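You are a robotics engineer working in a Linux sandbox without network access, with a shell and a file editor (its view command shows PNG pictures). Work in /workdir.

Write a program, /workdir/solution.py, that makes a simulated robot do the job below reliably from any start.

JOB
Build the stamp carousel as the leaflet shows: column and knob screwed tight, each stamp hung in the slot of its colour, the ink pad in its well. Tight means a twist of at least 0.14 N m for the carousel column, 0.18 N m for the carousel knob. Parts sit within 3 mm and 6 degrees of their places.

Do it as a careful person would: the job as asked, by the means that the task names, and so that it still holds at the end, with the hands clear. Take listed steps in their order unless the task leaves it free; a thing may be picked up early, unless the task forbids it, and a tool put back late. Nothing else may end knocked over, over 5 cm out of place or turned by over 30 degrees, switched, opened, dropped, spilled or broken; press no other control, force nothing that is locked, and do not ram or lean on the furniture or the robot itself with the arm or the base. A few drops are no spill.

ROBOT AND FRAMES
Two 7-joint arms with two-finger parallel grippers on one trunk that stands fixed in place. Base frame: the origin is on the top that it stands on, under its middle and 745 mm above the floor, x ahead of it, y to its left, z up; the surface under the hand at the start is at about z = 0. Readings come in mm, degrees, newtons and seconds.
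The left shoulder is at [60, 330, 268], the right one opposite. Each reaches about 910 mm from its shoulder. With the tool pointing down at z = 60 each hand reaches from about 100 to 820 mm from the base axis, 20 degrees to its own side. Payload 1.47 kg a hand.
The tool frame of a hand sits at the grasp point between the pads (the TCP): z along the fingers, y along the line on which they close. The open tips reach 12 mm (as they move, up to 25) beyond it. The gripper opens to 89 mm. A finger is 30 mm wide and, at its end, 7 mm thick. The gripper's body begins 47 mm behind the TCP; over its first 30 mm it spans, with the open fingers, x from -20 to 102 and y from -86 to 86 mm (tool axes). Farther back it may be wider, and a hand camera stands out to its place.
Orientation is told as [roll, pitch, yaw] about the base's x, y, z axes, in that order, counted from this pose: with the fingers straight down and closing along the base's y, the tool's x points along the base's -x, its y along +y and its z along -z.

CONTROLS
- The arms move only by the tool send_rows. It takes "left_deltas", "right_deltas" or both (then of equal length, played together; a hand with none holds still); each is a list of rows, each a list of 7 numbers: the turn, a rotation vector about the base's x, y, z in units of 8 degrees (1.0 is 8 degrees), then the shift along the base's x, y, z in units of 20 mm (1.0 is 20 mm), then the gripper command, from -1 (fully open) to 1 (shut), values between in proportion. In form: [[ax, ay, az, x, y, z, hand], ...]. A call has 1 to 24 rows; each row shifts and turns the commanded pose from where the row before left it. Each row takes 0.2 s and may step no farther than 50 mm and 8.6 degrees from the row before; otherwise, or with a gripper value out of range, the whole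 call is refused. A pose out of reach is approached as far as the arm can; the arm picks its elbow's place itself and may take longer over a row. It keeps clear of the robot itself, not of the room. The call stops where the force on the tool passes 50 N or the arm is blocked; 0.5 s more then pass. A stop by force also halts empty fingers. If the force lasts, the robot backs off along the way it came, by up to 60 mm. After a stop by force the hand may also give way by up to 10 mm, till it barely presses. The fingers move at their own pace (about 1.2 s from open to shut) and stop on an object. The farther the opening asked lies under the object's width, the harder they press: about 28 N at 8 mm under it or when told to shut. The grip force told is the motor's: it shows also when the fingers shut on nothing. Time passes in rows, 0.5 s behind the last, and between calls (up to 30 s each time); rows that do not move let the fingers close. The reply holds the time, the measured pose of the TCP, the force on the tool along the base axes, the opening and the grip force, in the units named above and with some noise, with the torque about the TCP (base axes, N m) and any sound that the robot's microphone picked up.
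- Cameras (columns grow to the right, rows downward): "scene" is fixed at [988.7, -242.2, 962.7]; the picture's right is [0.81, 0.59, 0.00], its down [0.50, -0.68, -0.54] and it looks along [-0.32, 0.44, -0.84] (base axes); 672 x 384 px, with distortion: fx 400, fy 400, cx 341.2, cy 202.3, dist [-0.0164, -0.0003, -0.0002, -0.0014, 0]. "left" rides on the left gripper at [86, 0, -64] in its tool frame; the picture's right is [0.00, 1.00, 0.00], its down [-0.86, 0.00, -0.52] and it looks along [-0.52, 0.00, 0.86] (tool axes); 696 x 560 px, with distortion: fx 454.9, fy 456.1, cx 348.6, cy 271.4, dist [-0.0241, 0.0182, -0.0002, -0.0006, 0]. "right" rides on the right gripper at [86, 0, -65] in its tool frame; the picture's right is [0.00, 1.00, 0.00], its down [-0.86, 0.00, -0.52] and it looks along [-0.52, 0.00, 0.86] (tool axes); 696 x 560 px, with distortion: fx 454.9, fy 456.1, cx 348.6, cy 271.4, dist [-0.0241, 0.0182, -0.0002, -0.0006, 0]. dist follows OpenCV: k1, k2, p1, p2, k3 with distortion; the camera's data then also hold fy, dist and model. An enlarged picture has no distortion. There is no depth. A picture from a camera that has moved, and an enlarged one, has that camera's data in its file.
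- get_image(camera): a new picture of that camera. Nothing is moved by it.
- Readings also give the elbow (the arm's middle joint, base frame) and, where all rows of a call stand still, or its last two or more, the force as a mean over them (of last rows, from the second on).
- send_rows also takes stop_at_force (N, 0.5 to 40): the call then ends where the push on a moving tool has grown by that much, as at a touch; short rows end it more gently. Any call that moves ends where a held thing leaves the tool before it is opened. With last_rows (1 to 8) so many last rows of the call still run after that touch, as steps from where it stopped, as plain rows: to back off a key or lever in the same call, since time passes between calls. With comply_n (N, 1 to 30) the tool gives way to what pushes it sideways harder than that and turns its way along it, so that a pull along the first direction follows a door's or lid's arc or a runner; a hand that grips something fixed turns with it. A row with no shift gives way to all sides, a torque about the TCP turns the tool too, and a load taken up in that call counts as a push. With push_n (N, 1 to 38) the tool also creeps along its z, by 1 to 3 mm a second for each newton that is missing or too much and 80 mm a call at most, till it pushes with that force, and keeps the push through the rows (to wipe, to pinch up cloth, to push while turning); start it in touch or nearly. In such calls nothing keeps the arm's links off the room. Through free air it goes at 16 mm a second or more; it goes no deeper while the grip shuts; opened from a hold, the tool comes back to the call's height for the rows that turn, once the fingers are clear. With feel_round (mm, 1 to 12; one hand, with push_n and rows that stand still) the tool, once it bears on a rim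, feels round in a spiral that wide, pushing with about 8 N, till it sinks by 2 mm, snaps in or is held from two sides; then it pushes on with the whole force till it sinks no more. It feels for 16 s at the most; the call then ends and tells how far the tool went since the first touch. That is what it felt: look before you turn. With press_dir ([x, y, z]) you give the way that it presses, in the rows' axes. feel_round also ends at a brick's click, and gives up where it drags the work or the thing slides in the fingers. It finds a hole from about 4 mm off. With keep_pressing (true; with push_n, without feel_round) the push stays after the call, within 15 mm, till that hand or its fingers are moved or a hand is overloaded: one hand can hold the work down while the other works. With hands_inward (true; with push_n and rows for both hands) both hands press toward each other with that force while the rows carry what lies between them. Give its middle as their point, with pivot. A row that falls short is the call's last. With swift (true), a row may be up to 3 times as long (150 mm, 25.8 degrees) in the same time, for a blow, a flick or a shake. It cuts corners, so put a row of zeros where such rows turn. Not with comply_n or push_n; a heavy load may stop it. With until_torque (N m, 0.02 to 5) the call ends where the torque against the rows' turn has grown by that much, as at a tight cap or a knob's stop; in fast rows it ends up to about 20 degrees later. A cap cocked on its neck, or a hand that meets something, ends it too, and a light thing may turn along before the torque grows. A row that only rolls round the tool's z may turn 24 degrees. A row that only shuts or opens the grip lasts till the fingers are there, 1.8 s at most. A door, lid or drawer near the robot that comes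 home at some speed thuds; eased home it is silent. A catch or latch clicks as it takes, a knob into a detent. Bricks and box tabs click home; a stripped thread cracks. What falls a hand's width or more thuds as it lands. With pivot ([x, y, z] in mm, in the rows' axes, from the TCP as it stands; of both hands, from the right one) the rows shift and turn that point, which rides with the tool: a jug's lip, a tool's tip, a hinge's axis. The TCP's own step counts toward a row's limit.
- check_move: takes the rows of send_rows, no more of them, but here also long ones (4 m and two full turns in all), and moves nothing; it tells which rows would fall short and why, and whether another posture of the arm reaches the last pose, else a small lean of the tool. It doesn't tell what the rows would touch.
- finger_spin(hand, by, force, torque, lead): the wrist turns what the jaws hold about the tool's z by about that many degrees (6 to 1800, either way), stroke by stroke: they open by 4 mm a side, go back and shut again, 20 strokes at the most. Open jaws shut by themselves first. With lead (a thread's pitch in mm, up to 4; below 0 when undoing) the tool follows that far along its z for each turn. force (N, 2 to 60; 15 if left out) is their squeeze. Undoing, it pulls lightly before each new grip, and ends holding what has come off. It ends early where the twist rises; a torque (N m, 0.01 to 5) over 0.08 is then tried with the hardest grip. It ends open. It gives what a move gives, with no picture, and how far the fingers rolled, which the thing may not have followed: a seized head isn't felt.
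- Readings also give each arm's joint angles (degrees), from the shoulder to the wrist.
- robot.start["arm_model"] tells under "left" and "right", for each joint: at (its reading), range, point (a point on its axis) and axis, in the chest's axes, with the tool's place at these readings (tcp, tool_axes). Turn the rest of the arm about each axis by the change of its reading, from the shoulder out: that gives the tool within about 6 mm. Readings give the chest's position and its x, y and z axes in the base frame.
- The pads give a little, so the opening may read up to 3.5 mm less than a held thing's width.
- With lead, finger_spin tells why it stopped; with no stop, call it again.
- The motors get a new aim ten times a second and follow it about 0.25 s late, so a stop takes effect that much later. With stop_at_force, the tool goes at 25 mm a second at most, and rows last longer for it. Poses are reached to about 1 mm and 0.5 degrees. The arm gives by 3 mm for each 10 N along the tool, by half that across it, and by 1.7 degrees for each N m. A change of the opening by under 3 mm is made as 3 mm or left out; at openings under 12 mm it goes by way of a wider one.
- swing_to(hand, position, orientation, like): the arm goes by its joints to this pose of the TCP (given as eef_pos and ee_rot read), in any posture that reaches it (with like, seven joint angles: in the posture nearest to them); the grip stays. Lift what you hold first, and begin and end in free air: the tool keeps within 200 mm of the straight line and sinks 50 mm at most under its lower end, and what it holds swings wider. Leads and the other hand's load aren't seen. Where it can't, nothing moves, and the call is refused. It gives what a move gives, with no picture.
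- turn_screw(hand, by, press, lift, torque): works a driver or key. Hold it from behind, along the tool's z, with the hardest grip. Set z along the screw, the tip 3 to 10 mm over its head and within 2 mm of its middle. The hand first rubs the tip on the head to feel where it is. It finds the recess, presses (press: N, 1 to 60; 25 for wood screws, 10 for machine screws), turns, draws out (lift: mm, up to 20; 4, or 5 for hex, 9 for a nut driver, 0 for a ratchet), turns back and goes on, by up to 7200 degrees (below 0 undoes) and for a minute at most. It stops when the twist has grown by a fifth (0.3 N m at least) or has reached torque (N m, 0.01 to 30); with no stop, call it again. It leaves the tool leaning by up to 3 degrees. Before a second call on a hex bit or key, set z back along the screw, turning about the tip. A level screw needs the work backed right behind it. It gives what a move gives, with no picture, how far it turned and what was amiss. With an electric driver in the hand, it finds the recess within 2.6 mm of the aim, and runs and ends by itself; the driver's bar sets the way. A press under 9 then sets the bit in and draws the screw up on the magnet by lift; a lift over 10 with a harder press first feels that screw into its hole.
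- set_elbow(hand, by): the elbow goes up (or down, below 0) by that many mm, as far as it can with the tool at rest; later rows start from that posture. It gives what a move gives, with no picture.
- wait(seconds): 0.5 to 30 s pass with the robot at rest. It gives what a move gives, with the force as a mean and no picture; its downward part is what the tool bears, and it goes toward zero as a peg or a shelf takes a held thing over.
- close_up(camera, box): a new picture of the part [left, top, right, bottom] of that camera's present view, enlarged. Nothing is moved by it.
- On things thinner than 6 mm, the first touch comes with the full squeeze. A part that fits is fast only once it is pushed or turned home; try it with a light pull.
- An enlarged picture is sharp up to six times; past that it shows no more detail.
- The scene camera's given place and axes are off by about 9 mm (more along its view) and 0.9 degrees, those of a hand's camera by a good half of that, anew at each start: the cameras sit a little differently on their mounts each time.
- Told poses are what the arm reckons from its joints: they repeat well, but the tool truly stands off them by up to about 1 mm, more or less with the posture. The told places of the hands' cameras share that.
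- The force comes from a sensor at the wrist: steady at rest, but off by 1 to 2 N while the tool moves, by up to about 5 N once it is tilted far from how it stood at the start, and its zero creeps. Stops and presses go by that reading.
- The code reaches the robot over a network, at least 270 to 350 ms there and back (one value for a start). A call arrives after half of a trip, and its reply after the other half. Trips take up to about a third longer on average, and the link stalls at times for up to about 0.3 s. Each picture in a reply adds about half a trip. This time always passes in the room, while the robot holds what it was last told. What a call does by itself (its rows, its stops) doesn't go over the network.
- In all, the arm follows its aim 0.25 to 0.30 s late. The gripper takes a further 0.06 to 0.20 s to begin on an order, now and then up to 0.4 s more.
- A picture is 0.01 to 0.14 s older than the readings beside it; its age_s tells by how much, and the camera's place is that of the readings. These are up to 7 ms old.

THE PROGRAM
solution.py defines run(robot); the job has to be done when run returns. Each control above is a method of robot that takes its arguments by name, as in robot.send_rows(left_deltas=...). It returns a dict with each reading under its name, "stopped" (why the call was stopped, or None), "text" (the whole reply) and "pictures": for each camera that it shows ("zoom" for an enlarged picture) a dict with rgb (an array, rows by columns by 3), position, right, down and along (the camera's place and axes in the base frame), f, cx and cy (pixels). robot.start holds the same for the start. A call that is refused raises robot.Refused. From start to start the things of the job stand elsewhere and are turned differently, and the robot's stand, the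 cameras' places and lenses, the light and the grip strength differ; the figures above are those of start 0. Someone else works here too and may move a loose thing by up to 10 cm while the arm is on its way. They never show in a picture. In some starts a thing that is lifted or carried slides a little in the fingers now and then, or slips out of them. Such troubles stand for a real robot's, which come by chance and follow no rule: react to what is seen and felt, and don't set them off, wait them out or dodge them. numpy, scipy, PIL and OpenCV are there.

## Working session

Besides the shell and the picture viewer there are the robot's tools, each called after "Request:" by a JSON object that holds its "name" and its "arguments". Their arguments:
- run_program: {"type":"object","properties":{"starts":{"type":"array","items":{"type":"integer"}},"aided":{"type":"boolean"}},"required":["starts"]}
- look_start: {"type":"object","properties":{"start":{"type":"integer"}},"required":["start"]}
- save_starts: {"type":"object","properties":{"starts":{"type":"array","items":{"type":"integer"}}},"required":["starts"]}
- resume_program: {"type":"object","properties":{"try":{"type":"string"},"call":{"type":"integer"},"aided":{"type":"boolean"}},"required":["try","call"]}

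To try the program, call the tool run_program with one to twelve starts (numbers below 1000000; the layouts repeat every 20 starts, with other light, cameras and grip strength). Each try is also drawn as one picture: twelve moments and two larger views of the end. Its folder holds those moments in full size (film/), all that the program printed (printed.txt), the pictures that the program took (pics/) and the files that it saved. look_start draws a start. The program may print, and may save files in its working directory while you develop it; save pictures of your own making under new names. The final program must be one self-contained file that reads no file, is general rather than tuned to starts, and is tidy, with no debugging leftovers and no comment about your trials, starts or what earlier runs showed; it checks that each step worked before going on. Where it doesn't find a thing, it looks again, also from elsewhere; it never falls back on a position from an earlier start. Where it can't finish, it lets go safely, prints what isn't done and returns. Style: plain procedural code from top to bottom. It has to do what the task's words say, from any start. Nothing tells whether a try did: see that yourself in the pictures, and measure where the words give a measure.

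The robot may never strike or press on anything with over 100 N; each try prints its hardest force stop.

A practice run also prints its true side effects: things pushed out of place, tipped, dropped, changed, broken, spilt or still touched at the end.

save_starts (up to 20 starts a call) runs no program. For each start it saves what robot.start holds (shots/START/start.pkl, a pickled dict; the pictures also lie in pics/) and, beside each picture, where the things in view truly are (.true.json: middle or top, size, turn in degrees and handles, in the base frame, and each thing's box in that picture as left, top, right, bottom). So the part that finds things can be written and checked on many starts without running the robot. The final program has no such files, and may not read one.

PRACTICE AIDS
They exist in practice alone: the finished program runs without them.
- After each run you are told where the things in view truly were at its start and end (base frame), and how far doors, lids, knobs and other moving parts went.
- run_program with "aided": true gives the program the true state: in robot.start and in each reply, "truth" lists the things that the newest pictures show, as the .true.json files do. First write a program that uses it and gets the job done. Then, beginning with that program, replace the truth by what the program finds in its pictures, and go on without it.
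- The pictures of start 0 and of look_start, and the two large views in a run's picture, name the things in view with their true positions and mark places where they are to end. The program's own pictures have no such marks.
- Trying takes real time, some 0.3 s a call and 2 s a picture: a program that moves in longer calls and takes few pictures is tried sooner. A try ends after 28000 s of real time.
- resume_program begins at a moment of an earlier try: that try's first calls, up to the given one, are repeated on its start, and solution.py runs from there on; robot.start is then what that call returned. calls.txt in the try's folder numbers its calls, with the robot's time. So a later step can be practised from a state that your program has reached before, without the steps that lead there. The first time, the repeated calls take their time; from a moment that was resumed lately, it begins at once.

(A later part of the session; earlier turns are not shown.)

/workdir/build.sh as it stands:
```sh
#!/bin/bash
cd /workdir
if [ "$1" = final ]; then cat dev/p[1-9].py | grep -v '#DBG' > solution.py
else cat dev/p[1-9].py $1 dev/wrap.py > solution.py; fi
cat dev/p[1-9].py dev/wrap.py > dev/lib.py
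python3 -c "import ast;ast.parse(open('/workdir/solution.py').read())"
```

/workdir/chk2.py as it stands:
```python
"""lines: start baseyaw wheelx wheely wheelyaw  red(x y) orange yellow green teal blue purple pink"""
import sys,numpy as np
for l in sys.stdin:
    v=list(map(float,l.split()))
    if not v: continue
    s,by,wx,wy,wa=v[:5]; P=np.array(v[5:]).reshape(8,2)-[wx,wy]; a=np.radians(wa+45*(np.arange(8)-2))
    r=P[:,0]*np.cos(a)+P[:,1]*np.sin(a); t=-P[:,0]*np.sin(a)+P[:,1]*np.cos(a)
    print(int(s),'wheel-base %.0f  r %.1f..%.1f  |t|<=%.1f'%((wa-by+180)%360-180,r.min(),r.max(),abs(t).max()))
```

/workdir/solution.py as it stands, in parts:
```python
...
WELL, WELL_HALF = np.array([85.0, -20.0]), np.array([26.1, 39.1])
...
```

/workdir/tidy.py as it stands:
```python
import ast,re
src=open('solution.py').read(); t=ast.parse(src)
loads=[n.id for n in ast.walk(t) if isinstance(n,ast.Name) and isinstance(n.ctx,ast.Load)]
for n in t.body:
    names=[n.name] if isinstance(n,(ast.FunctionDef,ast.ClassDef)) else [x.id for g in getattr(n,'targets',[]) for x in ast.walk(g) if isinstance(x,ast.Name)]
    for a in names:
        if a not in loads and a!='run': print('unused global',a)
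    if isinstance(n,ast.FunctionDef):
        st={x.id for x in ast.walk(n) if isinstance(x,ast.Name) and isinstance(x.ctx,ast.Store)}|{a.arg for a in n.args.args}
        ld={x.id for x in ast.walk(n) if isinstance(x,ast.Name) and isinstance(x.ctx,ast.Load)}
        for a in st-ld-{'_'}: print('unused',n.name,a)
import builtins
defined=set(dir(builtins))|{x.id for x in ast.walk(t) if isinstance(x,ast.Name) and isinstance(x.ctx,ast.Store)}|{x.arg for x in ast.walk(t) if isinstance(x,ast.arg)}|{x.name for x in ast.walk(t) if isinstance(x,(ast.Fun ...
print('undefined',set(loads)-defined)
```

```bash
cd /workdir; python3 chk2.py <<'E'
1103 -81 591 315 -82 534 307 556 269 598 258 638 279 650 323 626 361 584 372 545 351
1108 -15 572 225 -16 556 170 599 175 627 210 623 253 587 281 544 275 517 240 521 197
1109 77 553 213 76 610 200 602 243 568 270 524 262 498 226 504 183 540 156 584 164
1126 -87 553 287 -87 496 284 513 243 555 230 596 248 611 290 591 330 550 344 510 325
1119 -142 595 272 -143 561 319 537 280 549 238 588 216 629 227 652 264 642 307 604 330
1114 3 506 260 4 510 202 550 221 563 265 544 304 502 319 463 298 449 256 468 217
1102 10 509 261 10 518 204 556 227 565 270 542 308 499 318 461 295 452 250 476 214
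1115 -112 634 268 -114 582 291 581 247 611 216 654 215 687 244 688 289 658 319 614 322
1117 31 549 214 32 581 164 606 201 599 245 563 271 519 262 494 226 500 183 537 157
1110 179 634 252 -180 633 310 593 293 577 251 593 211 635 194 675 211 691 252 674 293
E
grep -c leant runs/054_start*/out.txt | tr '\n' ' '; python3 dev/t76.py 054 | head -8 | cut -c1-170; grep -h "fell short\|  way" runs/054_start*/out.txt | head; grep "does not come to bear" -B14 -A16 runs/054_start1103/out.txt | cut -c1-170
```

```text
1103 wheel-base -1  r 57.4..59.5  |t|<=1.1
1108 wheel-base -1  r 56.8..58.2  |t|<=1.0
1109 wheel-base -1  r 56.5..58.9  |t|<=1.3
1126 wheel-base 0  r 57.0..59.5  |t|<=1.0
1119 wheel-base -1  r 56.4..58.7  |t|<=1.1
1114 wheel-base 1  r 57.1..59.1  |t|<=1.0
1102 wheel-base 0  r 56.7..58.8  |t|<=1.0
1115 wheel-base -2  r 56.4..58.2  |t|<=1.2
1117 wheel-base 1  r 56.3..59.4  |t|<=1.1
1110 wheel-base 1  r 57.0..58.0  |t|<=1.0
runs/054_start1102/out.txt:0 runs/054_start1103/out.txt:0 runs/054_start1108/out.txt:0 runs/054_start1109/out.txt:0 runs/054_start1110/out.txt:0 runs/054_start1114/out.txt:0 runs/054_start1115/out.txt:0 runs/054_start1117/out.txt:0 runs/054_start1119/out.txt:0 runs/054_start1126/out.txt:0 71 est 74 054_start1126 173 False 28 48 [287. 177. 384.] [ 32.  57.   8.  70. -16.  34.  17.] [ 654. -126.   34.] 57
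71 est 73 054_start1103 451 False 24 64 [308. 430. 400.] [-20.  54. -10.  68.  10.  47.  -1.] [708. 656.  66.] 53
72 est 74 054_start1114 179 False 28 46 [295. 191. 386.] [ 29.  56.   7.  70.  11.  40. -50.] [ 648. -109.   35.] 56
72 est 75 054_start1115 172 False 28 44 [285. 174. 386.] [ 33.  57.   8.  68. -12.  44.  15.] [ 632. -118.   34.] 56
72 est 76 054_start1126 434 False 23 70 [304. 427. 408.] [-18.  52. -16.  75.  11.  35.  11.] [691. 708.  64.] 51
72 est 74 054_start1114 180 False 28 46 [295. 191. 387.] [ 29.  56.   7.  70.  11.  40. -50.] [ 648. -109.   35.] 56
72 est 73 054_start1114 423 False 25 65 [316. 404. 401.] [-15.  53.  -6.  64.   5.  63.  -6.] [706. 546.  66.] 53
73 est 75 054_start1109 500 False 25 72 [297. 454. 398.] [-26.  54.  -8.  68.  10.  44.  -6.] [689. 712.  66.] 54
542 1190s   way 30.10 15
551 1212s   way 23.52 16
38 116s seen <column [420.5 8.1 8.0] t0.0>-69 y-1.5> 0.82 was <column [420.9 8.7 8.0] t0.0>-101 y-1.2> 
38 116s found <column [420.5 8.1 8.0] t0.0>-69 y-1.5> 
41 128s gripped column 0.00 12.20 28.20
45 135s   at left [592.6 314.5 210.0] [178.71 [0.2 -0.0 0.0]] err [0.1 0.1 -0.4] j [0.8 12.7 1.0 104.2 -0.4 62.9 0.6] est [12.78 63.15 0.56]
47 137s held <column [3.0 0.1 115.1] t177.7>-175 y-43.8> 0.43 was <column [-0.3 0.3 87.8] t179.8>-90 y-43.7> 
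48 137s base <base [598.8 269.5 0.0] t0.0>161 y-81.2> 0.91 [-0.4 -0.6 0.0]
48 137s found <base [598.8 269.5 0.0] t0.0>161 y-81.2> 
50 144s    >> send_rows stopped in row 10 (left hand): the force on the tool changed by as much as was asked; the commanded pose now lies on the row's line, as far along 
51 145s    >> send_rows stopped in row 3 (left hand): the force on the tool changed by as much as was asked; the commanded pose now lies on the row's line, as far along a
51 145s lowered 19.13 13.13 [-0.2 0.1 -1.5] 
52 163s    >> send_rows the left tool went since the first touch: [-0.2, -2.7, -2.1]
53 164s    >> send_rows stopped in row 3 (left hand): the force on the tool changed by as much as was asked; the commanded pose now lies on the row's line, as far along a
54 166s    >> send_rows stopped in row 3 (left hand): the force on the tool changed by as much as was asked; the commanded pose now lies on the row's line, as far along a
54 166s lowered 16.72 10.72 [0.1 0.2 -1.7] 
54 166s TROUBLE the column does not come to bear on its seat
58 171s held <column [-5.0 -0.3 115.5] t177.1>11 y-43.5> 0.78 was <column [3.0 0.1 115.1] t177.7>-175 y-43.8> 
59 171s base <base [598.5 269.3 0.0] t0.0>133 y-81.0> 0.89 [-0.3 -0.2 0.0]
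59 171s found <base [598.5 269.3 0.0] t0.0>133 y-81.0> 
61 174s held <column [-5.7 -1.1 115.9] t177.2>11 y-43.5> 0.82 was <column [-5.0 -0.3 115.5] t177.1>11 y-43.5> 
62 174s base <base [598.8 269.5 0.0] t0.0>115 y-81.1> 0.97 [0.2 0.2 0.0]
62 174s found <base [598.8 269.5 0.0] t0.0>115 y-81.1> 
64 180s    >> send_rows stopped in row 12 (left hand): the force on the tool changed by as much as was asked; the commanded pose now lies on the row's line, as far along 
65 182s    >> send_rows stopped in row 5 (left hand): the force on the tool changed by as much as was asked; the commanded pose now lies on the row's line, as far along a
65 182s lowered 6.73 0.73 [0.1 0.5 -1.9] 
69 187s in place? <column [591.7 314.1 24.2] t0.3>12 y-81.1> 0.82 0.73 1.18 [-0.1 0.1 6.2] 
69 187s found <column [591.8 314.0 24.2] t0.0>115 y-81.1> 
70 190s   at left [592.1 313.9 213.0] [-119.23 [-0.6 -1.6 0.0]] err [0.9 0.3 -0.3] j [5.2 11.7 -4.0 105.4 1.5 61.4 61.3] est [11.35 61.19 62.00]
71 192s   at left [591.8 314.0 210.6] [-57.23 [-0.1 -0.3 0.0]] err [-0.1 -0.1 -0.2] j [10.2 12.6 -9.4 104.4 2.8 63.0 122.4] est [12.37 62.71 124.40]
77 206s stroke 279.97 None [0.3 -0.1 -0.3] [-28.7 24.0 33.3 111.3 -17.0 49.8 -128.3] 
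81 215s stroke 559.95 None [-0.3 -0.8 -0.3] [-27.8 23.9 32.2 111.0 -15.8 50.1 -129.2] 
85 225s stroke 840.22 None [-0.1 -0.3 -0.3] [-28.8 23.6 33.0 111.9 -16.0 48.9 -129.4] 
```

```bash
cd /workdir && cat > dev/t79.py <<'E'
import glob,re,sys,collections
C=collections.defaultdict(lambda:[0,0]); S=[]
for f in sorted(sum([glob.glob('/workdir/runs/%s_start*/out.txt'%r) for r in sys.argv[1:]],[])):
    key=None;n=0
    for l in open(f):
        m=re.match(r'\d+ \S+ plan (?:\S+ )??(\S+) (direct|relay) (\S+) \[(.*?)\] (\S+)',l)
        if m: plan=(m[1],m[2],m[3],m[4])
        if ' gripped ' in l: key=plan; C[key][0]+=1; n+=1; g=l.strip()
        if 'TROUBLE' in l and ('left the tool' in l or 'slipped' in l):
            C[key][1]+=1
            if key[0]=='dish': S.append((f[14:-8],n,key,g,l.strip()[:50]))
for k,v in sorted(C.items()): print(k,v,'%.0f%%'%(100*v[1]/v[0]))
for s in S: print(*s)
E
python3 dev/t79.py 033 036 042 043 044 047 050 053 054
```

```text
('column', 'direct', 'left', '55 95 11.60 13') [94, 5] 5%
('column', 'relay', 'left', '55 95 11.60 13') [1, 0] 0%
('column', 'relay', 'right', '55 95 11.60 13') [1, 0] 0%
('dish', 'direct', 'left', '0 14 58 4') [85, 1] 1%
('dish', 'relay', 'right', '0 14 58 4') [43, 4] 9%
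('knob', 'direct', 'left', '20 31 27.40 8.50') [87, 2] 2%
('knob', 'relay', 'left', '20 31 27.40 8.50') [9, 0] 0%
('knob', 'relay', 'right', '0 20 13.20 7') [7, 0] 0%
('knob', 'relay', 'right', '20 31 27.40 8.50') [22, 0] 0%
('pad', 'direct', 'left', '0 20 77 -2') [90, 7] 8%
('pad', 'relay', 'left', '0 20 51 -2') [15, 0] 0%
('pad', 'relay', 'left', '0 20 77 -2') [8, 0] 0%
('ring', 'direct', 'left', '0 8 30 3') [88, 4] 5%
('sleeve', 'direct', 'left', '0 16 20 5') [87, 3] 3%
('sleeve', 'relay', 'right', '0 16 20 5') [10, 2] 20%
('stamp', 'direct', 'left', '38 59 22 7.50') [691, 27] 4%
('stamp', 'relay', 'left', '25 35 59.50 8') [2, 0] 0%
('stamp', 'relay', 'left', '3 13 27.80 5') [41, 4] 10%
('stamp', 'relay', 'left', '38 59 22 7.50') [219, 22] 10%
('wheel', 'direct', 'left', '6 28 24 8') [90, 6] 7%
036_start514 7 ('dish', 'relay', 'right', '0 14 58 4') 192 468s gripped dish 0.00 57.70 27.50 196 476s TROUBLE stopped in row 12 (right hand): t
050_start1008 6 ('dish', 'direct', 'left', '0 14 58 4') 181 437s gripped dish 0.00 58.00 26.80 185 444s TROUBLE stopped in row 5 (left hand): the
054_start1103 5 ('dish', 'relay', 'right', '0 14 58 4') 193 450s gripped dish 0.00 58.10 27.20 197 458s TROUBLE stopped in row 14 (right hand): t
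054_start1109 6 ('dish', 'relay', 'right', '0 14 58 4') 217 494s gripped dish 0.00 56.80 20.70 221 503s TROUBLE stopped in row 19 (right hand): t
054_start1110 5 ('dish', 'relay', 'right', '0 14 58 4') 213 521s gripped dish 0.00 58.00 27.60 217 528s TROUBLE stopped in row 5 (right hand): th
```

```bash
cd /workdir && for s in 1103 1109 1110; do echo == $s; grep -m1 "TROUBLE.*right hand" -B6 -A9 runs/054_start$s/out.txt | grep -E "gripped|rest|at right|found <dish" | cut -c1-150; done; grep -n "  way" -B4 -A3 runs/054_start1110/out.txt | cut -c1-170
```

```text
== 1103
190 442s found <dish [670.8 -142.9 8.0] t0.0>-62 y3.7> 
193 450s gripped dish 0.00 58.10 27.20
196 454s rest <dish [492.0 -52.0 0.0] t0.0>-25 y83.7> 3.45 [-160.00 [-0.1 -0.1 0.0]]
197 458s   at right [492.1 -51.9 108.0] [-160.00 [-0.1 -0.1 0.0]] err [8.4 -3.5 51.8] j [4.5 15.3 29.6 111.6 -9.1 55.6 22.0] est [16.83 46.57 -12.92]
200 465s   at right [380.0 -480.0 300.0] [154.89 [0.0 -0.0 0.0]] err [0.4 -0.5 0.2] j [-21.4 -24.4 -3.0 128.7 -1.5 75.7 1.4] est [-24.52 75.63 0.00]
202 470s found <dish [533.9 -77.7 13.0] t26.7>54 y-4.8> 
== 1109
214 486s found <dish [712.2 -195.3 5.5] t11.0>-28 y-9.0> 
217 494s gripped dish 0.00 56.80 20.70
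220 498s rest <dish [500.0 -48.0 0.0] t0.0>-40 y-79.0> 5.29 [140.00 [-9.7 -11.6 0.0]]
221 503s   at right [496.2 -44.8 108.4] [140.00 [-9.7 -11.6 0.0]] err [-0.1 -0.2 0.2] j [38.0 16.8 -0.1 117.8 -21.6 44.4 93.4] est [16.69 44.06 -93.23
224 511s   at right [380.0 -480.0 300.0] [154.89 [0.0 -0.0 0.0]] err [0.3 0.5 -0.2] j [19.4 -31.4 -35.0 128.3 -18.0 78.7 17.4] est [-24.52 75.63 0.00]
226 515s found <dish [497.8 -51.9 8.0] t0.0>32 y-0.3> 
229 520s found <dish [498.6 -52.2 8.0] t0.0>43 y-0.1> 
232 535s gripped dish 0.00 57.60 20.20
== 1110
210 508s found <dish [705.3 -151.6 5.5] t11.0>2 y0.5> 
213 521s gripped dish 0.00 58.00 27.60
216 525s rest <dish [502.0 -98.0 0.0] t0.0>-60 y-59.4> 5.34 [120.00 [-13.1 -7.5 0.0]]
217 528s   at right [499.6 -93.9 108.6] [120.00 [-13.1 -7.5 0.0]] err [180.1 -50.3 51.0] j [9.5 35.8 11.2 79.8 -10.8 61.6 30.8] est [15.29 48.42 -107.
220 536s   at right [608.5 -121.8 292.1] [-93.38 [0.0 -0.0 0.0]] err [0.1 1.1 -0.1] j [0.1 24.4 27.8 77.1 -11.1 81.0 -59.0] est [22.32 80.46 65.83]
221 536s found <dish [706.1 -154.3 5.5] t11.0>6 y3.5> 
223 553s   at right [697.6 -199.7 112.0] [56.76 [28.5 -7.8 0.0]] err [0.6 0.5 -0.3] j [1.0 36.3 4.0 91.0 35.6 48.1 104.2] est [36.09 49.18 -102.98]
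225 553s found <dish [705.8 -155.9 5.5] t11.0>-0 y-49.1> 
```

```bash
cd /workdir && grep -l "  way" runs/054_start*/out.txt; grep -h "  way" -B4 -A3 runs/054_start*/out.txt | cut -c1-190; grep -h "  way" runs/04[2347]_start*/out.txt runs/050_start*/out.txt | awk '{print $4}' | sort -n | tail -8 | tr '\n' ' '
```

```text
runs/054_start1102/out.txt
542 1190s doubt <purple stamp [591.8 652.3 12.9] t77.1>-118 y163.6> [<purple stamp [599.1 644.2 15.1] t94.0>-131 y135.5> 0.06] 
542 1190s score 0.77
542 1190s found <purple stamp [580.9 633.8 23.1] t94.0>-136 y38.9> 
542 1190s plan purple stamp relay left [38 59 22 7.50] 55 9.84 [535.9 590.8 36.0] [-136.36 [38.0 -39.8 0.0]]
542 1190s   way 30.10 15
543 1199s   at left [482.5 540.0 87.6] [-136.36 [38.0 -39.8 0.0]] err [0.2 -1.1 0.7] j [-5.0 6.1 -17.0 145.9 -144.5 28.9 162.5] est [5.88 30.28 160.26]
545 1199s seen <purple stamp [580.6 633.7 23.1] t94.0>-136 y64.4> 0.93 was <purple stamp [580.9 633.8 23.1] t94.0>-136 y38.9> 
545 1199s found <purple stamp [580.6 633.7 23.1] t94.0>-136 y64.4> 
548 1208s gripped purple stamp 0.00 21.60 27.60
551 1212s rest <purple stamp [458.0 546.0 0.0] t0.0>-160 y-161.3> 5.13 [-160.00 [-13.1 36.7 0.0]]
551 1212s   way 23.52 16
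552 1217s   at left [473.8 551.7 144.4] [-160.00 [-13.1 36.7 0.0]] err [0.4 -0.8 0.4] j [-27.0 37.8 1.5 78.6 -4.6 102.1 -4.9] est [38.19 102.52 -5.45]
553 1217s held <purple stamp [25.3 0.4 56.0] t144.0>-179 y-177.6> 0.70 was <purple stamp [25.6 0.2 58.2] t141.0>-180 y-178.4> 
555 1224s    >> send_rows stopped in row 12 (left hand): the force on the tool changed by as much as was asked; the commanded pose now lies on the row's line, as far along as the tool got
```

```bash
cd /workdir && ./build.sh final && python3 tidy.py; awk 'length>120' solution.py; wc -l solution.py; grep -n "note(\|DBG\|truth\|open(" solution.py; mkdir -p bak054 && cp dev/p[1-9].py bak054/ && cp solution.py bak054/solution_final.py; md5sum solution.py; sed -n '/^def travel/,/^def park/p' solution.py | tail -16
```

```text
undefined {'refusal', 'trouble'}
2061 solution.py
0db15afac36e7af5e8897429d9678dbc  solution.py
                                       + 5.0 * (strain(hand, *pose, maps) >= IMPOSSIBLE) for pose in poses)
    poses, cost = min(ways.values(), key=by_score)
    if cost > IMPOSSIBLE + 3.0 * crowding(maps, *tool_pose(hand), opening, load):
        raise Trouble(f"the {hand} arm has no clear way")
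    state["at work"].add(hand)
    done = 0
    for count, pose in enumerate(poses, 1):
        low = headroom(hand, posture(hand, *pose)) < 130.0  # the elbow sinks on the way, above all in turns
        if count == len(poses) or (low and done + 8 <= count <= len(poses) - 4):
            follow(hand, poses[done:count])
            done = count
            if low:
                raise_elbow(hand, 3.0 if count == len(poses) else 12.0)


def park(hand):
```

Request:
{"name": "run_program", "arguments": {"starts": [1200,1201,1204,1205,1207,1211,1212,1213,1216,1218]}}

```text
start 1200: the program ran to its end; ended at 1420 s after 643 calls; force stops 0; side effects: none; picture: runs/055_start1200/film.png
truly, at the start (base frame, mm): stamp carousel base middle [540.0, 200.0, 16.0], turned 14.0 degrees; bearing ring middle [590.0, 20.0, 21.0], turned 0.0 degrees; red office stamp middle [514.0, 671.0, 38.0], turned 34.0 degrees; orange office stamp middle [712.0, 521.0, 30.0], turned -7.0 degrees; yellow office stamp middle [437.0, 673.0, 38.0], turned -40.0 degrees; green office stamp middle [708.0, 667.0, 30.0], turned -165.0 degrees; teal office stamp middle [754.0, 565.0, 13.0], turned -73.0 degrees; blue office stamp middle [499.0, 523.0, 38.0], turned -56.0 degrees; purple office stamp middle [580.0, 673.0, 38.0], turned 159.0 degrees; pink office stamp middle [552.0, 542.0, 38.0], turned 40.0 degrees; slotted wheel middle [472.0, -103.0, 22.0], turned 100.0 degrees; spacer sleeve middle [654.0, -38.0, 16.0], turned -65.0 degrees; clip dish middle [610.0, -121.0, 15.0], turned 68.0 degrees; blue ink pad tin middle [417.0, 579.0, 18.0], turned -110.0 degrees; carousel column middle [435.0, 20.0, 67.0], turned 0.0 degrees; carousel knob middle [718.0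, -182.0, 16.0], turned 54.0 degrees
truly, at the end (base frame, mm): stamp carousel base middle [540.0, 200.0, 16.0], turned 13.0 degrees; red office stamp middle [512.0, 133.0, 73.0], turned -63.0 degrees; orange office stamp middle [546.0, 160.0, 73.0], turned -85.0 degrees; yellow office stamp middle [552.0, 205.0, 73.0], turned -45.0 degrees; green office stamp middle [526.0, 238.0, 73.0], turned 46.0 degrees; teal office stamp middle [482.0, 245.0, 73.0], turned -155.0 degrees; blue office stamp middle [447.0, 219.0, 73.0], turned -117.0 degrees; purple office stamp middle [440.0, 176.0, 73.0], turned 142.0 degrees; pink office stamp middle [467.0, 141.0, 73.0], turned 70.0 degrees; slotted wheel middle [496.0, 190.0, 90.0], turned 14.0 degrees; clip dish middle [496.0, 191.0, 128.0], turned 129.0 degrees; blue ink pad tin middle [627.0, 201.0, 22.0], turned -167.0 degrees; carousel knob middle [496.0, 190.0, 141.0], turned -70.0 degrees; stamp board middle [540.0, 555.0, 4.0], turned 90.0 degrees; stamp carousel leaflet middle [263.0, 257.0, 133.0], turned 87.0 degrees; yellow t-shirt middle [229.0, 674.0, 30.0], its own corners (two of the hem, then the upper outer ends) [[247.0, 771.0, 6.0], [305.0, 621.0, 7.0], [265.0, 631.0, 6.0], [185.0, 754.0, 9.0]], the middle of its top edge [222.0, 646.0, 8.0], 22% lying open
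yellow stamp: the yellow stamp slipped out of the fingers
pad: stopped in row 1 (left hand): the held thing left the tool; the commanded pose is now the measured one
pad: the pad slipped out of the fingers
The carousel is built.

start 1201: the program ran to its end; ended at 1227 s after 561 calls; force stops 0; side effects: none; picture: runs/055_start1201/film.png
truly, at the start (base frame, mm): stamp carousel base middle [551.0, 239.0, 16.0], turned -112.0 degrees; bearing ring middle [590.0, 20.0, 21.0], turned 0.0 degrees; red office stamp middle [647.0, 710.0, 30.0], turned -154.0 degrees; orange office stamp middle [580.0, 534.0, 38.0], turned 9.0 degrees; yellow office stamp middle [546.0, 467.0, 38.0], turned 179.0 degrees; green office stamp middle [648.0, 546.0, 38.0], turned -55.0 degrees; teal office stamp middle [442.0, 528.0, 38.0], turned -84.0 degrees; blue office stamp middle [558.0, 732.0, 13.0], turned 1.0 degrees; purple office stamp middle [591.0, 611.0, 38.0], turned 78.0 degrees; pink office stamp middle [744.0, 573.0, 13.0], turned 106.0 degrees; slotted wheel middle [484.0, -109.0, 22.0], turned 15.0 degrees; spacer sleeve middle [510.0, 20.0, 16.0], turned 0.0 degrees; clip dish middle [657.0, -47.0, 15.0], turned -173.0 degrees; blue ink pad tin middle [426.0, 652.0, 18.0], turned 153.0 degrees; carousel column middle [435.0, 20.0, 67.0], turned 0.0 degrees; carousel knob middle [715.0, -147.0, 16.0], turned -106.0 degrees
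truly, at the end (base frame, mm): stamp carousel base middle [551.0, 240.0, 16.0], turned -112.0 degrees; red office stamp middle [514.0, 301.0, 73.0], turned 153.0 degrees; orange office stamp middle [515.0, 257.0, 73.0], turned 20.0 degrees; yellow office stamp middle [547.0, 228.0, 73.0], turned -142.0 degrees; green office stamp middle [591.0, 229.0, 73.0], turned -138.0 degrees; teal office stamp middle [622.0, 260.0, 73.0], turned -136.0 degrees; blue office stamp middle [621.0, 304.0, 73.0], turned -4.0 degrees; purple office stamp middle [589.0, 335.0, 73.0], turned 147.0 degrees; pink office stamp middle [545.0, 333.0, 73.0], turned -160.0 degrees; slotted wheel middle [568.0, 281.0, 90.0], turned -111.0 degrees; clip dish middle [568.0, 281.0, 128.0], turned -160.0 degrees; blue ink pad tin middle [501.0, 169.0, 22.0], turned 68.0 degrees; carousel knob middle [568.0, 281.0, 141.0], turned 159.0 degrees; stamp board middle [540.0, 555.0, 4.0], turned 90.0 degrees; stamp carousel leaflet middle [266.0, 238.0, 133.0], turned 88.0 degrees; yellow t-shirt middle [229.0, 674.0, 30.0], its own corners (two of the hem, then the upper outer ends) [[247.0, 771.0, 6.0], [305.0, 621.0, 7.0], [265.0, 631.0, 6.0], [185.0, 754.0, 9.0]], the middle of its top edge [222.0, 646.0, 8.0], 22% lying open
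The carousel is built.

start 1204: the program ran to its end; ended at 1227 s after 558 calls; force stops 0; side effects: none; picture: runs/055_start1204/film.png
truly, at the start (base frame, mm): stamp carousel base middle [595.0, 227.0, 16.0], turned -93.0 degrees; bearing ring middle [590.0, 20.0, 21.0], turned 0.0 degrees; red office stamp middle [537.0, 714.0, 30.0], turned -34.0 degrees; orange office stamp middle [421.0, 469.0, 38.0], turned 17.0 degrees; yellow office stamp middle [674.0, 649.0, 38.0], turned -101.0 degrees; green office stamp middle [484.0, 486.0, 38.0], turned 90.0 degrees; teal office stamp middle [584.0, 556.0, 38.0], turned -173.0 degrees; blue office stamp middle [745.0, 481.0, 13.0], turned 93.0 degrees; purple office stamp middle [639.0, 508.0, 38.0], turned -9.0 degrees; pink office stamp middle [422.0, 646.0, 38.0], turned 178.0 degrees; slotted wheel middle [491.0, -135.0, 22.0], turned -12.0 degrees; spacer sleeve middle [426.0, -17.0, 16.0], turned 72.0 degrees; clip dish middle [651.0, -71.0, 15.0], turned 72.0 degrees; blue ink pad tin middle [408.0, 549.0, 18.0], turned -9.0 degrees; carousel column middle [435.0, 20.0, 67.0], turned 0.0 degrees; carousel knob middle [684.0, -242.0, 16.0], turned -42.0 degrees
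truly, at the end (base frame, mm): stamp carousel base middle [594.0, 227.0, 16.0], turned -93.0 degrees; red office stamp middle [540.0, 275.0, 73.0], turned -81.0 degrees; orange office stamp middle [553.0, 233.0, 73.0], turned 49.0 degrees; yellow office stamp middle [593.0, 215.0, 73.0], turned -43.0 degrees; green office stamp middle [636.0, 228.0, 73.0], turned 26.0 degrees; teal office stamp middle [654.0, 270.0, 73.0], turned -169.0 degrees; blue office stamp middle [641.0, 312.0, 73.0], turned -171.0 degrees; purple office stamp middle [599.0, 331.0, 73.0], turned 64.0 degrees; pink office stamp middle [558.0, 315.0, 73.0], turned 84.0 degrees; slotted wheel middle [597.0, 272.0, 90.0], turned -93.0 degrees; clip dish middle [596.0, 273.0, 128.0], turned 76.0 degrees; blue ink pad tin middle [570.0, 144.0, 22.0], turned -93.0 degrees; carousel knob middle [597.0, 272.0, 141.0], turned 15.0 degrees; stamp board middle [540.0, 555.0, 4.0], turned 90.0 degrees; stamp carousel leaflet middle [264.0, 245.0, 133.0], turned 90.0 degrees; yellow t-shirt middle [229.0, 674.0, 30.0], its own corners (two of the hem, then the upper outer ends) [[247.0, 771.0, 6.0], [305.0, 621.0, 7.0], [265.0, 631.0, 6.0], [185.0, 754.0, 9.0]], the middle of its top edge [222.0, 646.0, 8.0], 22% lying open
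knob: stopped in row 18 (right hand): the held thing left the tool; the commanded pose is now the measured one
The carousel is built.

start 1205: the program ran to its end; ended at 1334 s after 583 calls; force stops 0; side effects: none; picture: runs/055_start1205/film.png
truly, at the start (base frame, mm): stamp carousel base middle [512.0, 271.0, 16.0], turned -105.0 degrees; bearing ring middle [590.0, 20.0, 21.0], turned 0.0 degrees; red office stamp middle [712.0, 626.0, 30.0], turned -52.0 degrees; orange office stamp middle [539.0, 735.0, 13.0], turned 6.0 degrees; yellow office stamp middle [744.0, 570.0, 13.0], turned -105.0 degrees; green office stamp middle [483.0, 647.0, 38.0], turned -99.0 degrees; teal office stamp middle [598.0, 712.0, 30.0], turned 10.0 degrees; blue office stamp middle [470.0, 475.0, 38.0], turned -64.0 degrees; purple office stamp middle [416.0, 658.0, 38.0], turned 138.0 degrees; pink office stamp middle [598.0, 503.0, 38.0], turned 128.0 degrees; slotted wheel middle [492.0, -186.0, 22.0], turned 84.0 degrees; spacer sleeve middle [631.0, -43.0, 16.0], turned 42.0 degrees; clip dish middle [709.0, -149.0, 12.0], turned 29.0 degrees; blue ink pad tin middle [480.0, 555.0, 18.0], turned -164.0 degrees; carousel column middle [435.0, 20.0, 67.0], turned 0.0 degrees; carousel knob middle [718.0, -59.0, 16.0], turned 40.0 degrees
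truly, at the end (base frame, mm): stamp carousel base middle [512.0, 271.0, 16.0], turned -105.0 degrees; red office stamp middle [468.0, 330.0, 73.0], turned -94.0 degrees; orange office stamp middle [474.0, 286.0, 73.0], turned 147.0 degrees; yellow office stamp middle [510.0, 259.0, 73.0], turned 139.0 degrees; green office stamp middle [555.0, 265.0, 73.0], turned 112.0 degrees; teal office stamp middle [580.0, 301.0, 73.0], turned -32.0 degrees; blue office stamp middle [573.0, 345.0, 73.0], turned -48.0 degrees; purple office stamp middle [538.0, 372.0, 73.0], turned -163.0 degrees; pink office stamp middle [494.0, 364.0, 73.0], turned -124.0 degrees; slotted wheel middle [524.0, 315.0, 90.0], turned -104.0 degrees; clip dish middle [524.0, 314.0, 128.0], turned 29.0 degrees; blue ink pad tin middle [472.0, 195.0, 22.0], turned 75.0 degrees; carousel knob middle [524.0, 315.0, 141.0], turned 126.0 degrees; stamp board middle [540.0, 555.0, 4.0], turned 90.0 degrees; stamp carousel leaflet middle [259.0, 255.0, 133.0], turned 86.0 degrees; yellow t-shirt middle [229.0, 674.0, 30.0], its own corners (two of the hem, then the upper outer ends) [[247.0, 771.0, 6.0], [305.0, 621.0, 7.0], [265.0, 631.0, 6.0], [185.0, 754.0, 9.0]], the middle of its top edge [222.0, 646.0, 8.0], 22% lying open
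The carousel is built.

start 1207: the program ran to its end; ended at 1046 s after 506 calls; force stops 0; side effects: none; picture: runs/055_start1207/film.png
truly, at the start (base frame, mm): stamp carousel base middle [536.0, 253.0, 16.0], turned -132.0 degrees; bearing ring middle [590.0, 20.0, 21.0], turned 0.0 degrees; red office stamp middle [714.0, 686.0, 30.0], turned -68.0 degrees; orange office stamp middle [710.0, 520.0, 30.0], turned -51.0 degrees; yellow office stamp middle [424.0, 545.0, 38.0], turned 7.0 degrees; green office stamp middle [509.0, 638.0, 38.0], turned -156.0 degrees; teal office stamp middle [628.0, 581.0, 38.0], turned 155.0 degrees; blue office stamp middle [407.0, 626.0, 38.0], turned -115.0 degrees; purple office stamp middle [678.0, 594.0, 38.0], turned 170.0 degrees; pink office stamp middle [602.0, 665.0, 38.0], turned 122.0 degrees; slotted wheel middle [503.0, -153.0, 22.0], turned 175.0 degrees; spacer sleeve middle [710.0, -12.0, 8.0], turned 157.0 degrees; clip dish middle [644.0, -204.0, 12.0], turned -4.0 degrees; blue ink pad tin middle [445.0, 484.0, 18.0], turned -101.0 degrees; carousel column middle [435.0, 20.0, 67.0], turned 0.0 degrees; carousel knob middle [632.0, -74.0, 24.0], turned 0.0 degrees
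truly, at the end (base frame, mm): stamp carousel base middle [536.0, 253.0, 16.0], turned -132.0 degrees; red office stamp middle [525.0, 327.0, 73.0], turned -123.0 degrees; orange office stamp middle [510.0, 286.0, 73.0], turned -57.0 degrees; yellow office stamp middle [527.0, 245.0, 73.0], turned 22.0 degrees; green office stamp middle [566.0, 229.0, 73.0], turned 84.0 degrees; teal office stamp middle [607.0, 246.0, 73.0], turned 79.0 degrees; blue office stamp middle [623.0, 286.0, 73.0], turned -161.0 degrees; purple office stamp middle [606.0, 327.0, 73.0], turned 140.0 degrees; pink office stamp middle [566.0, 344.0, 73.0], turned -177.0 degrees; slotted wheel middle [566.0, 286.0, 90.0], turned -135.0 degrees; clip dish middle [567.0, 286.0, 128.0], turned 150.0 degrees; blue ink pad tin middle [465.0, 203.0, 22.0], turned -132.0 degrees; carousel knob middle [566.0, 286.0, 141.0], turned -6.0 degrees; stamp board middle [542.0, 556.0, 4.0], turned 95.0 degrees; stamp carousel leaflet middle [256.0, 242.0, 133.0], turned 89.0 degrees; yellow t-shirt middle [229.0, 674.0, 30.0], its own corners (two of the hem, then the upper outer ends) [[247.0, 771.0, 6.0], [305.0, 621.0, 7.0], [265.0, 631.0, 6.0], [185.0, 754.0, 9.0]], the middle of its top edge [222.0, 646.0, 8.0], 22% lying open
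pad: the fingers did not get hold of the pad
The carousel is built.

start 1211: the program ran to its end; ended at 1209 s after 552 calls; force stops 0; side effects: none; picture: runs/055_start1211/film.png
truly, at the start (base frame, mm): stamp carousel base middle [596.0, 206.0, 16.0], turned -166.0 degrees; bearing ring middle [590.0, 20.0, 21.0], turned 0.0 degrees; red office stamp middle [576.0, 503.0, 38.0], turned 27.0 degrees; orange office stamp middle [749.0, 573.0, 13.0], turned 106.0 degrees; yellow office stamp middle [547.0, 713.0, 30.0], turned -31.0 degrees; green office stamp middle [513.0, 573.0, 38.0], turned -26.0 degrees; teal office stamp middle [401.0, 473.0, 38.0], turned 9.0 degrees; blue office stamp middle [452.0, 528.0, 38.0], turned -124.0 degrees; purple office stamp middle [587.0, 599.0, 38.0], turned -50.0 degrees; pink office stamp middle [523.0, 644.0, 38.0], turned -78.0 degrees; slotted wheel middle [477.0, -181.0, 22.0], turned -62.0 degrees; spacer sleeve middle [510.0, 20.0, 16.0], turned 0.0 degrees; clip dish middle [638.0, -130.0, 15.0], turned 166.0 degrees; blue ink pad tin middle [669.0, 705.0, 14.0], turned -81.0 degrees; carousel column middle [435.0, 20.0, 67.0], turned 0.0 degrees; carousel knob middle [676.0, -64.0, 24.0], turned -27.0 degrees
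truly, at the end (base frame, mm): stamp carousel base middle [596.0, 206.0, 16.0], turned -166.0 degrees; red office stamp middle [627.0, 273.0, 73.0], turned -64.0 degrees; orange office stamp middle [591.0, 246.0, 73.0], turned -96.0 degrees; yellow office stamp middle [585.0, 203.0, 73.0], turned -61.0 degrees; green office stamp middle [612.0, 167.0, 73.0], turned 4.0 degrees; teal office stamp middle [655.0, 160.0, 73.0], turned -97.0 degrees; blue office stamp middle [690.0, 187.0, 73.0], turned 179.0 degrees; purple office stamp middle [696.0, 231.0, 73.0], turned -66.0 degrees; pink office stamp middle [670.0, 266.0, 73.0], turned -123.0 degrees; slotted wheel middle [640.0, 217.0, 90.0], turned -166.0 degrees; clip dish middle [640.0, 216.0, 128.0], turned -145.0 degrees; blue ink pad tin middle [510.0, 205.0, 22.0], turned 14.0 degrees; carousel knob middle [640.0, 217.0, 141.0], turned -68.0 degrees; stamp board middle [540.0, 555.0, 4.0], turned 90.0 degrees; stamp carousel leaflet middle [261.0, 257.0, 133.0], turned 88.0 degrees; yellow t-shirt middle [229.0, 674.0, 30.0], its own corners (two of the hem, then the upper outer ends) [[247.0, 771.0, 6.0], [305.0, 621.0, 7.0], [265.0, 631.0, 6.0], [185.0, 754.0, 9.0]], the middle of its top edge [222.0, 646.0, 8.0], 22% lying open
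orange stamp: the orange stamp slipped out of the fingers
The carousel is built.

start 1212: the program ran to its end; ended at 1188 s after 565 calls; force stops 0; side effects: none; picture: runs/055_start1212/film.png
truly, at the start (base frame, mm): stamp carousel base middle [551.0, 267.0, 16.0], turned -27.0 degrees; bearing ring middle [590.0, 20.0, 21.0], turned 0.0 degrees; red office stamp middle [568.0, 667.0, 38.0], turned 7.0 degrees; orange office stamp middle [440.0, 576.0, 38.0], turned 40.0 degrees; yellow office stamp middle [458.0, 728.0, 13.0], turned -5.0 degrees; green office stamp middle [516.0, 648.0, 38.0], turned 111.0 degrees; teal office stamp middle [494.0, 552.0, 38.0], turned -137.0 degrees; blue office stamp middle [664.0, 658.0, 38.0], turned 106.0 degrees; purple office stamp middle [636.0, 574.0, 38.0], turned 123.0 degrees; pink office stamp middle [708.0, 519.0, 30.0], turned 12.0 degrees; slotted wheel middle [556.0, -195.0, 21.0], turned 7.0 degrees; spacer sleeve middle [533.0, -16.0, 16.0], turned 85.0 degrees; clip dish middle [622.0, -53.0, 15.0], turned 105.0 degrees; blue ink pad tin middle [415.0, 496.0, 18.0], turned 118.0 degrees; carousel column middle [435.0, 20.0, 67.0], turned 0.0 degrees; carousel knob middle [698.0, -146.0, 16.0], turned -159.0 degrees
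truly, at the end (base frame, mm): stamp carousel base middle [551.0, 267.0, 16.0], turned -27.0 degrees; red office stamp middle [486.0, 234.0, 73.0], turned 41.0 degrees; orange office stamp middle [532.0, 234.0, 73.0], turned -45.0 degrees; yellow office stamp middle [564.0, 264.0, 73.0], turned 62.0 degrees; green office stamp middle [565.0, 307.0, 73.0], turned 100.0 degrees; teal office stamp middle [535.0, 340.0, 73.0], turned -102.0 degrees; blue office stamp middle [490.0, 341.0, 73.0], turned 10.0 degrees; purple office stamp middle [459.0, 311.0, 73.0], turned 8.0 degrees; pink office stamp middle [456.0, 267.0, 73.0], turned 18.0 degrees; slotted wheel middle [511.0, 288.0, 90.0], turned -25.0 degrees; clip dish middle [511.0, 287.0, 128.0], turned -163.0 degrees; blue ink pad tin middle [617.0, 212.0, 22.0], turned 153.0 degrees; carousel knob middle [511.0, 288.0, 141.0], turned -153.0 degrees; stamp board middle [540.0, 555.0, 4.0], turned 90.0 degrees; stamp carousel leaflet middle [256.0, 269.0, 133.0], turned 89.0 degrees; yellow t-shirt middle [229.0, 674.0, 30.0], its own corners (two of the hem, then the upper outer ends) [[247.0, 771.0, 6.0], [305.0, 621.0, 7.0], [265.0, 631.0, 6.0], [185.0, 754.0, 9.0]], the middle of its top edge [222.0, 646.0, 8.0], 22% lying open
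The carousel is built.

start 1213: the program ran to its end; ended at 1270 s after 570 calls; force stops 0; side effects: none; picture: runs/055_start1213/film.png
truly, at the start (base frame, mm): stamp carousel base middle [575.0, 268.0, 16.0], turned 91.0 degrees; bearing ring middle [590.0, 20.0, 21.0], turned 0.0 degrees; red office stamp middle [579.0, 662.0, 38.0], turned 145.0 degrees; orange office stamp middle [559.0, 491.0, 38.0], turned -13.0 degrees; yellow office stamp middle [632.0, 474.0, 38.0], turned 9.0 degrees; green office stamp middle [599.0, 579.0, 38.0], turned -58.0 degrees; teal office stamp middle [670.0, 529.0, 38.0], turned 63.0 degrees; blue office stamp middle [451.0, 660.0, 38.0], turned -131.0 degrees; purple office stamp middle [362.0, 627.0, 30.0], turned -136.0 degrees; pink office stamp middle [752.0, 628.0, 13.0], turned 85.0 degrees; slotted wheel middle [488.0, -194.0, 21.0], turned -4.0 degrees; spacer sleeve middle [609.0, -36.0, 16.0], turned -129.0 degrees; clip dish middle [630.0, -140.0, 15.0], turned 0.0 degrees; blue ink pad tin middle [424.0, 482.0, 18.0], turned 172.0 degrees; carousel column middle [435.0, 20.0, 67.0], turned 0.0 degrees; carousel knob middle [747.0, -171.0, 16.0], turned -26.0 degrees
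truly, at the end (base frame, mm): stamp carousel base middle [575.0, 268.0, 16.0], turned 91.0 degrees; red office stamp middle [634.0, 221.0, 73.0], turned 114.0 degrees; orange office stamp middle [619.0, 264.0, 73.0], turned 15.0 degrees; yellow office stamp middle [577.0, 280.0, 73.0], turned -112.0 degrees; green office stamp middle [537.0, 264.0, 73.0], turned -74.0 degrees; teal office stamp middle [518.0, 225.0, 73.0], turned 46.0 degrees; blue office stamp middle [534.0, 184.0, 73.0], turned -132.0 degrees; purple office stamp middle [573.0, 166.0, 73.0], turned 178.0 degrees; pink office stamp middle [615.0, 181.0, 73.0], turned 15.0 degrees; slotted wheel middle [576.0, 223.0, 90.0], turned 88.0 degrees; clip dish middle [576.0, 223.0, 128.0], turned 45.0 degrees; blue ink pad tin middle [595.0, 352.0, 22.0], turned -89.0 degrees; carousel knob middle [576.0, 223.0, 141.0], turned -156.0 degrees; stamp board middle [540.0, 555.0, 4.0], turned 90.0 degrees; stamp carousel leaflet middle [266.0, 240.0, 133.0], turned 87.0 degrees; yellow t-shirt middle [229.0, 674.0, 30.0], its own corners (two of the hem, then the upper outer ends) [[247.0, 771.0, 6.0], [305.0, 621.0, 7.0], [265.0, 631.0, 6.0], [185.0, 754.0, 9.0]], the middle of its top edge [222.0, 646.0, 8.0], 22% lying open
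pink stamp: the pink stamp is not seen in its place
The carousel is built.

start 1216: the program ran to its end; ended at 1393 s after 635 calls; force stops 0; side effects: none; picture: runs/055_start1216/film.png
truly, at the start (base frame, mm): stamp carousel base middle [569.0, 228.0, 16.0], turned -156.0 degrees; bearing ring middle [590.0, 20.0, 21.0], turned 0.0 degrees; red office stamp middle [587.0, 512.0, 38.0], turned -170.0 degrees; orange office stamp middle [747.0, 530.0, 13.0], turned 105.0 degrees; yellow office stamp middle [642.0, 627.0, 38.0], turned -148.0 degrees; green office stamp middle [737.0, 465.0, 13.0], turned -55.0 degrees; teal office stamp middle [658.0, 714.0, 30.0], turned 115.0 degrees; blue office stamp middle [426.0, 517.0, 38.0], turned -112.0 degrees; purple office stamp middle [706.0, 583.0, 30.0], turned -168.0 degrees; pink office stamp middle [750.0, 647.0, 13.0], turned -104.0 degrees; slotted wheel middle [472.0, -103.0, 22.0], turned 100.0 degrees; spacer sleeve middle [475.0, 15.0, 16.0], turned -96.0 degrees; clip dish middle [618.0, -201.0, 12.0], turned 44.0 degrees; blue ink pad tin middle [487.0, 695.0, 15.0], turned 154.0 degrees; carousel column middle [435.0, 20.0, 67.0], turned 0.0 degrees; carousel knob middle [680.0, -57.0, 24.0], turned 173.0 degrees
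truly, at the end (base frame, mm): stamp carousel base middle [569.0, 228.0, 16.0], turned -156.0 degrees; red office stamp middle [587.0, 300.0, 73.0], turned 106.0 degrees; orange office stamp middle [556.0, 268.0, 73.0], turned 62.0 degrees; yellow office stamp middle [556.0, 224.0, 73.0], turned 129.0 degrees; green office stamp middle [589.0, 192.0, 73.0], turned 19.0 degrees; teal office stamp middle [634.0, 193.0, 73.0], turned -164.0 degrees; blue office stamp middle [664.0, 224.0, 73.0], turned -165.0 degrees; purple office stamp middle [663.0, 269.0, 73.0], turned -160.0 degrees; pink office stamp middle [631.0, 300.0, 73.0], turned 157.0 degrees; slotted wheel middle [610.0, 246.0, 90.0], turned -157.0 degrees; clip dish middle [610.0, 247.0, 128.0], turned 92.0 degrees; blue ink pad tin middle [484.0, 212.0, 22.0], turned 24.0 degrees; carousel knob middle [610.0, 247.0, 141.0], turned 173.0 degrees; stamp board middle [540.0, 555.0, 4.0], turned 90.0 degrees; stamp carousel leaflet middle [266.0, 245.0, 133.0], turned 90.0 degrees; yellow t-shirt middle [229.0, 674.0, 30.0], its own corners (two of the hem, then the upper outer ends) [[247.0, 771.0, 6.0], [305.0, 621.0, 7.0], [265.0, 631.0, 6.0], [185.0, 754.0, 9.0]], the middle of its top edge [222.0, 646.0, 8.0], 22% lying open
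teal stamp: the teal stamp is not seen in its place
The carousel is built.

start 1218: the program ran to its end; ended at 1148 s after 531 calls; force stops 0; side effects: none; picture: runs/055_start1218/film.png
truly, at the start (base frame, mm): stamp carousel base middle [558.0, 241.0, 16.0], turned 158.0 degrees; bearing ring middle [590.0, 20.0, 21.0], turned 0.0 degrees; red office stamp middle [549.0, 619.0, 38.0], turned 54.0 degrees; orange office stamp middle [474.0, 671.0, 38.0], turned 124.0 degrees; yellow office stamp middle [748.0, 467.0, 13.0], turned -89.0 degrees; green office stamp middle [559.0, 492.0, 38.0], turned 152.0 degrees; teal office stamp middle [643.0, 544.0, 38.0], turned -122.0 degrees; blue office stamp middle [451.0, 490.0, 38.0], turned -87.0 degrees; purple office stamp middle [711.0, 613.0, 30.0], turned 180.0 degrees; pink office stamp middle [563.0, 692.0, 30.0], turned 5.0 degrees; slotted wheel middle [480.0, -170.0, 22.0], turned 92.0 degrees; spacer sleeve middle [548.0, 17.0, 16.0], turned -3.0 degrees; clip dish middle [615.0, -113.0, 15.0], turned -80.0 degrees; blue ink pad tin middle [402.0, 612.0, 18.0], turned -8.0 degrees; carousel column middle [435.0, 20.0, 67.0], turned 0.0 degrees; carousel knob middle [678.0, -46.0, 24.0], turned -114.0 degrees
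truly, at the end (base frame, mm): stamp carousel base middle [558.0, 241.0, 16.0], turned 158.0 degrees; red office stamp middle [622.0, 277.0, 73.0], turned 77.0 degrees; orange office stamp middle [579.0, 279.0, 73.0], turned -139.0 degrees; yellow office stamp middle [547.0, 247.0, 73.0], turned -28.0 degrees; green office stamp middle [547.0, 202.0, 73.0], turned 159.0 degrees; teal office stamp middle [577.0, 170.0, 73.0], turned -71.0 degrees; blue office stamp middle [623.0, 171.0, 73.0], turned -169.0 degrees; purple office stamp middle [654.0, 202.0, 73.0], turned 126.0 degrees; pink office stamp middle [655.0, 246.0, 73.0], turned -2.0 degrees; slotted wheel middle [600.0, 224.0, 90.0], turned 157.0 degrees; clip dish middle [601.0, 224.0, 128.0], turned -52.0 degrees; blue ink pad tin middle [487.0, 291.0, 22.0], turned 157.0 degrees; carousel knob middle [600.0, 225.0, 141.0], turned -96.0 degrees; stamp board middle [540.0, 555.0, 4.0], turned 90.0 degrees; stamp carousel leaflet middle [260.0, 245.0, 133.0], turned 90.0 degrees; yellow t-shirt middle [229.0, 674.0, 30.0], its own corners (two of the hem, then the upper outer ends) [[247.0, 771.0, 6.0], [305.0, 621.0, 7.0], [265.0, 631.0, 6.0], [185.0, 754.0, 9.0]], the middle of its top edge [222.0, 646.0, 8.0], 22% lying open
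The carousel is built.
```

```bash
cd /workdir; python3 chk2.py <<'E'
1200 13 496 190 14 512 133 546 160 552 205 526 238 482 245 447 219 440 176 467 141
1201 -112 568 281 -111 514 301 515 257 547 228 591 229 622 260 621 304 589 335 545 333
1204 -93 597 272 -93 540 275 553 233 593 215 636 228 654 270 641 312 599 331 558 315
1205 -105 524 315 -104 468 330 474 286 510 259 555 265 580 301 573 345 538 372 494 364
1207 -132 566 286 -135 525 327 510 286 527 245 566 229 607 246 623 286 606 327 566 344
1211 -166 640 217 -166 627 273 591 246 585 203 612 167 655 160 690 187 696 231 670 266
1212 -27 511 288 -25 486 234 532 234 564 264 565 307 535 340 490 341 459 311 456 267
1213 91 576 223 88 634 221 619 264 577 280 537 264 518 225 534 184 573 166 615 181
1216 -156 610 246 -157 587 300 556 268 556 224 589 192 634 193 664 224 663 269 631 300
1218 158 600 224 157 622 277 579 279 547 247 547 202 577 170 623 171 654 202 655 246
E
python3 - <<'E'
import numpy as np,sys
sys.path.insert(0,'dev'); from lib import WELL
for s,bx,by,yaw,px,py,pyaw in [(1200,540,200,13,627,201,-167),(1201,551,240,-112,501,169,68),(1204,594,227,-93,570,144,-93),(1205,512,271,-105,472,195,75),(1207,536,253,-132,465,203,-132),(1211,596,206,-166,510,205,14),(1212,551,267,-27,617,212,153),(1213,575,268,91,595,352,-89),(1216,569,228,-156,484,212,24),(1218,558,241,158,487,291,157)]:
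    z=complex(px-bx,py-by)*np.exp(-1j*np.radians(yaw)); print(s,'pad off %.1f mm, %d deg'%(abs(z-complex(*WELL)),(pyaw-yaw+90)%180-90),end='; ')
E
echo; md5sum solution.py runs/055_start1200/solution.py; grep -il "leant" runs/055_start*/calls.txt runs/053_start1108/calls.txt
```

```text
1200 wheel-base 1  r 56.6..59.2  |t|<=1.7
1201 wheel-base 1  r 56.9..58.2  |t|<=0.7
1204 wheel-base 0  r 57.0..59.5  |t|<=1.1
1205 wheel-base 1  r 57.5..58.8  |t|<=1.0
1207 wheel-base -3  r 56.0..58.0  |t|<=1.4
1211 wheel-base 0  r 56.8..58.9  |t|<=1.8
1212 wheel-base 2  r 56.8..59.5  |t|<=1.6
1213 wheel-base -3  r 56.6..59.4  |t|<=1.0
1216 wheel-base -1  r 57.8..58.7  |t|<=1.4
1218 wheel-base -1  r 57.4..59.2  |t|<=1.5
1200 pad off 1.4 mm, 0 deg; 1201 pad off 0.5 mm, 0 deg; 1204 pad off 0.9 mm, 0 deg; 1205 pad off 1.6 mm, 0 deg; 1207 pad off 0.8 mm, 0 deg; 1211 pad off 1.3 mm, 0 deg; 1212 pad off 1.6 mm, 0 deg; 1213 pad off 2.0 mm, 0 deg; 1216 pad off 0.8 mm, 0 deg; 1218 pad off 0.5 mm, -1 deg; 
0db15afac36e7af5e8897429d9678dbc  solution.py
0db15afac36e7af5e8897429d9678dbc  runs/055_start1200/solution.py
```

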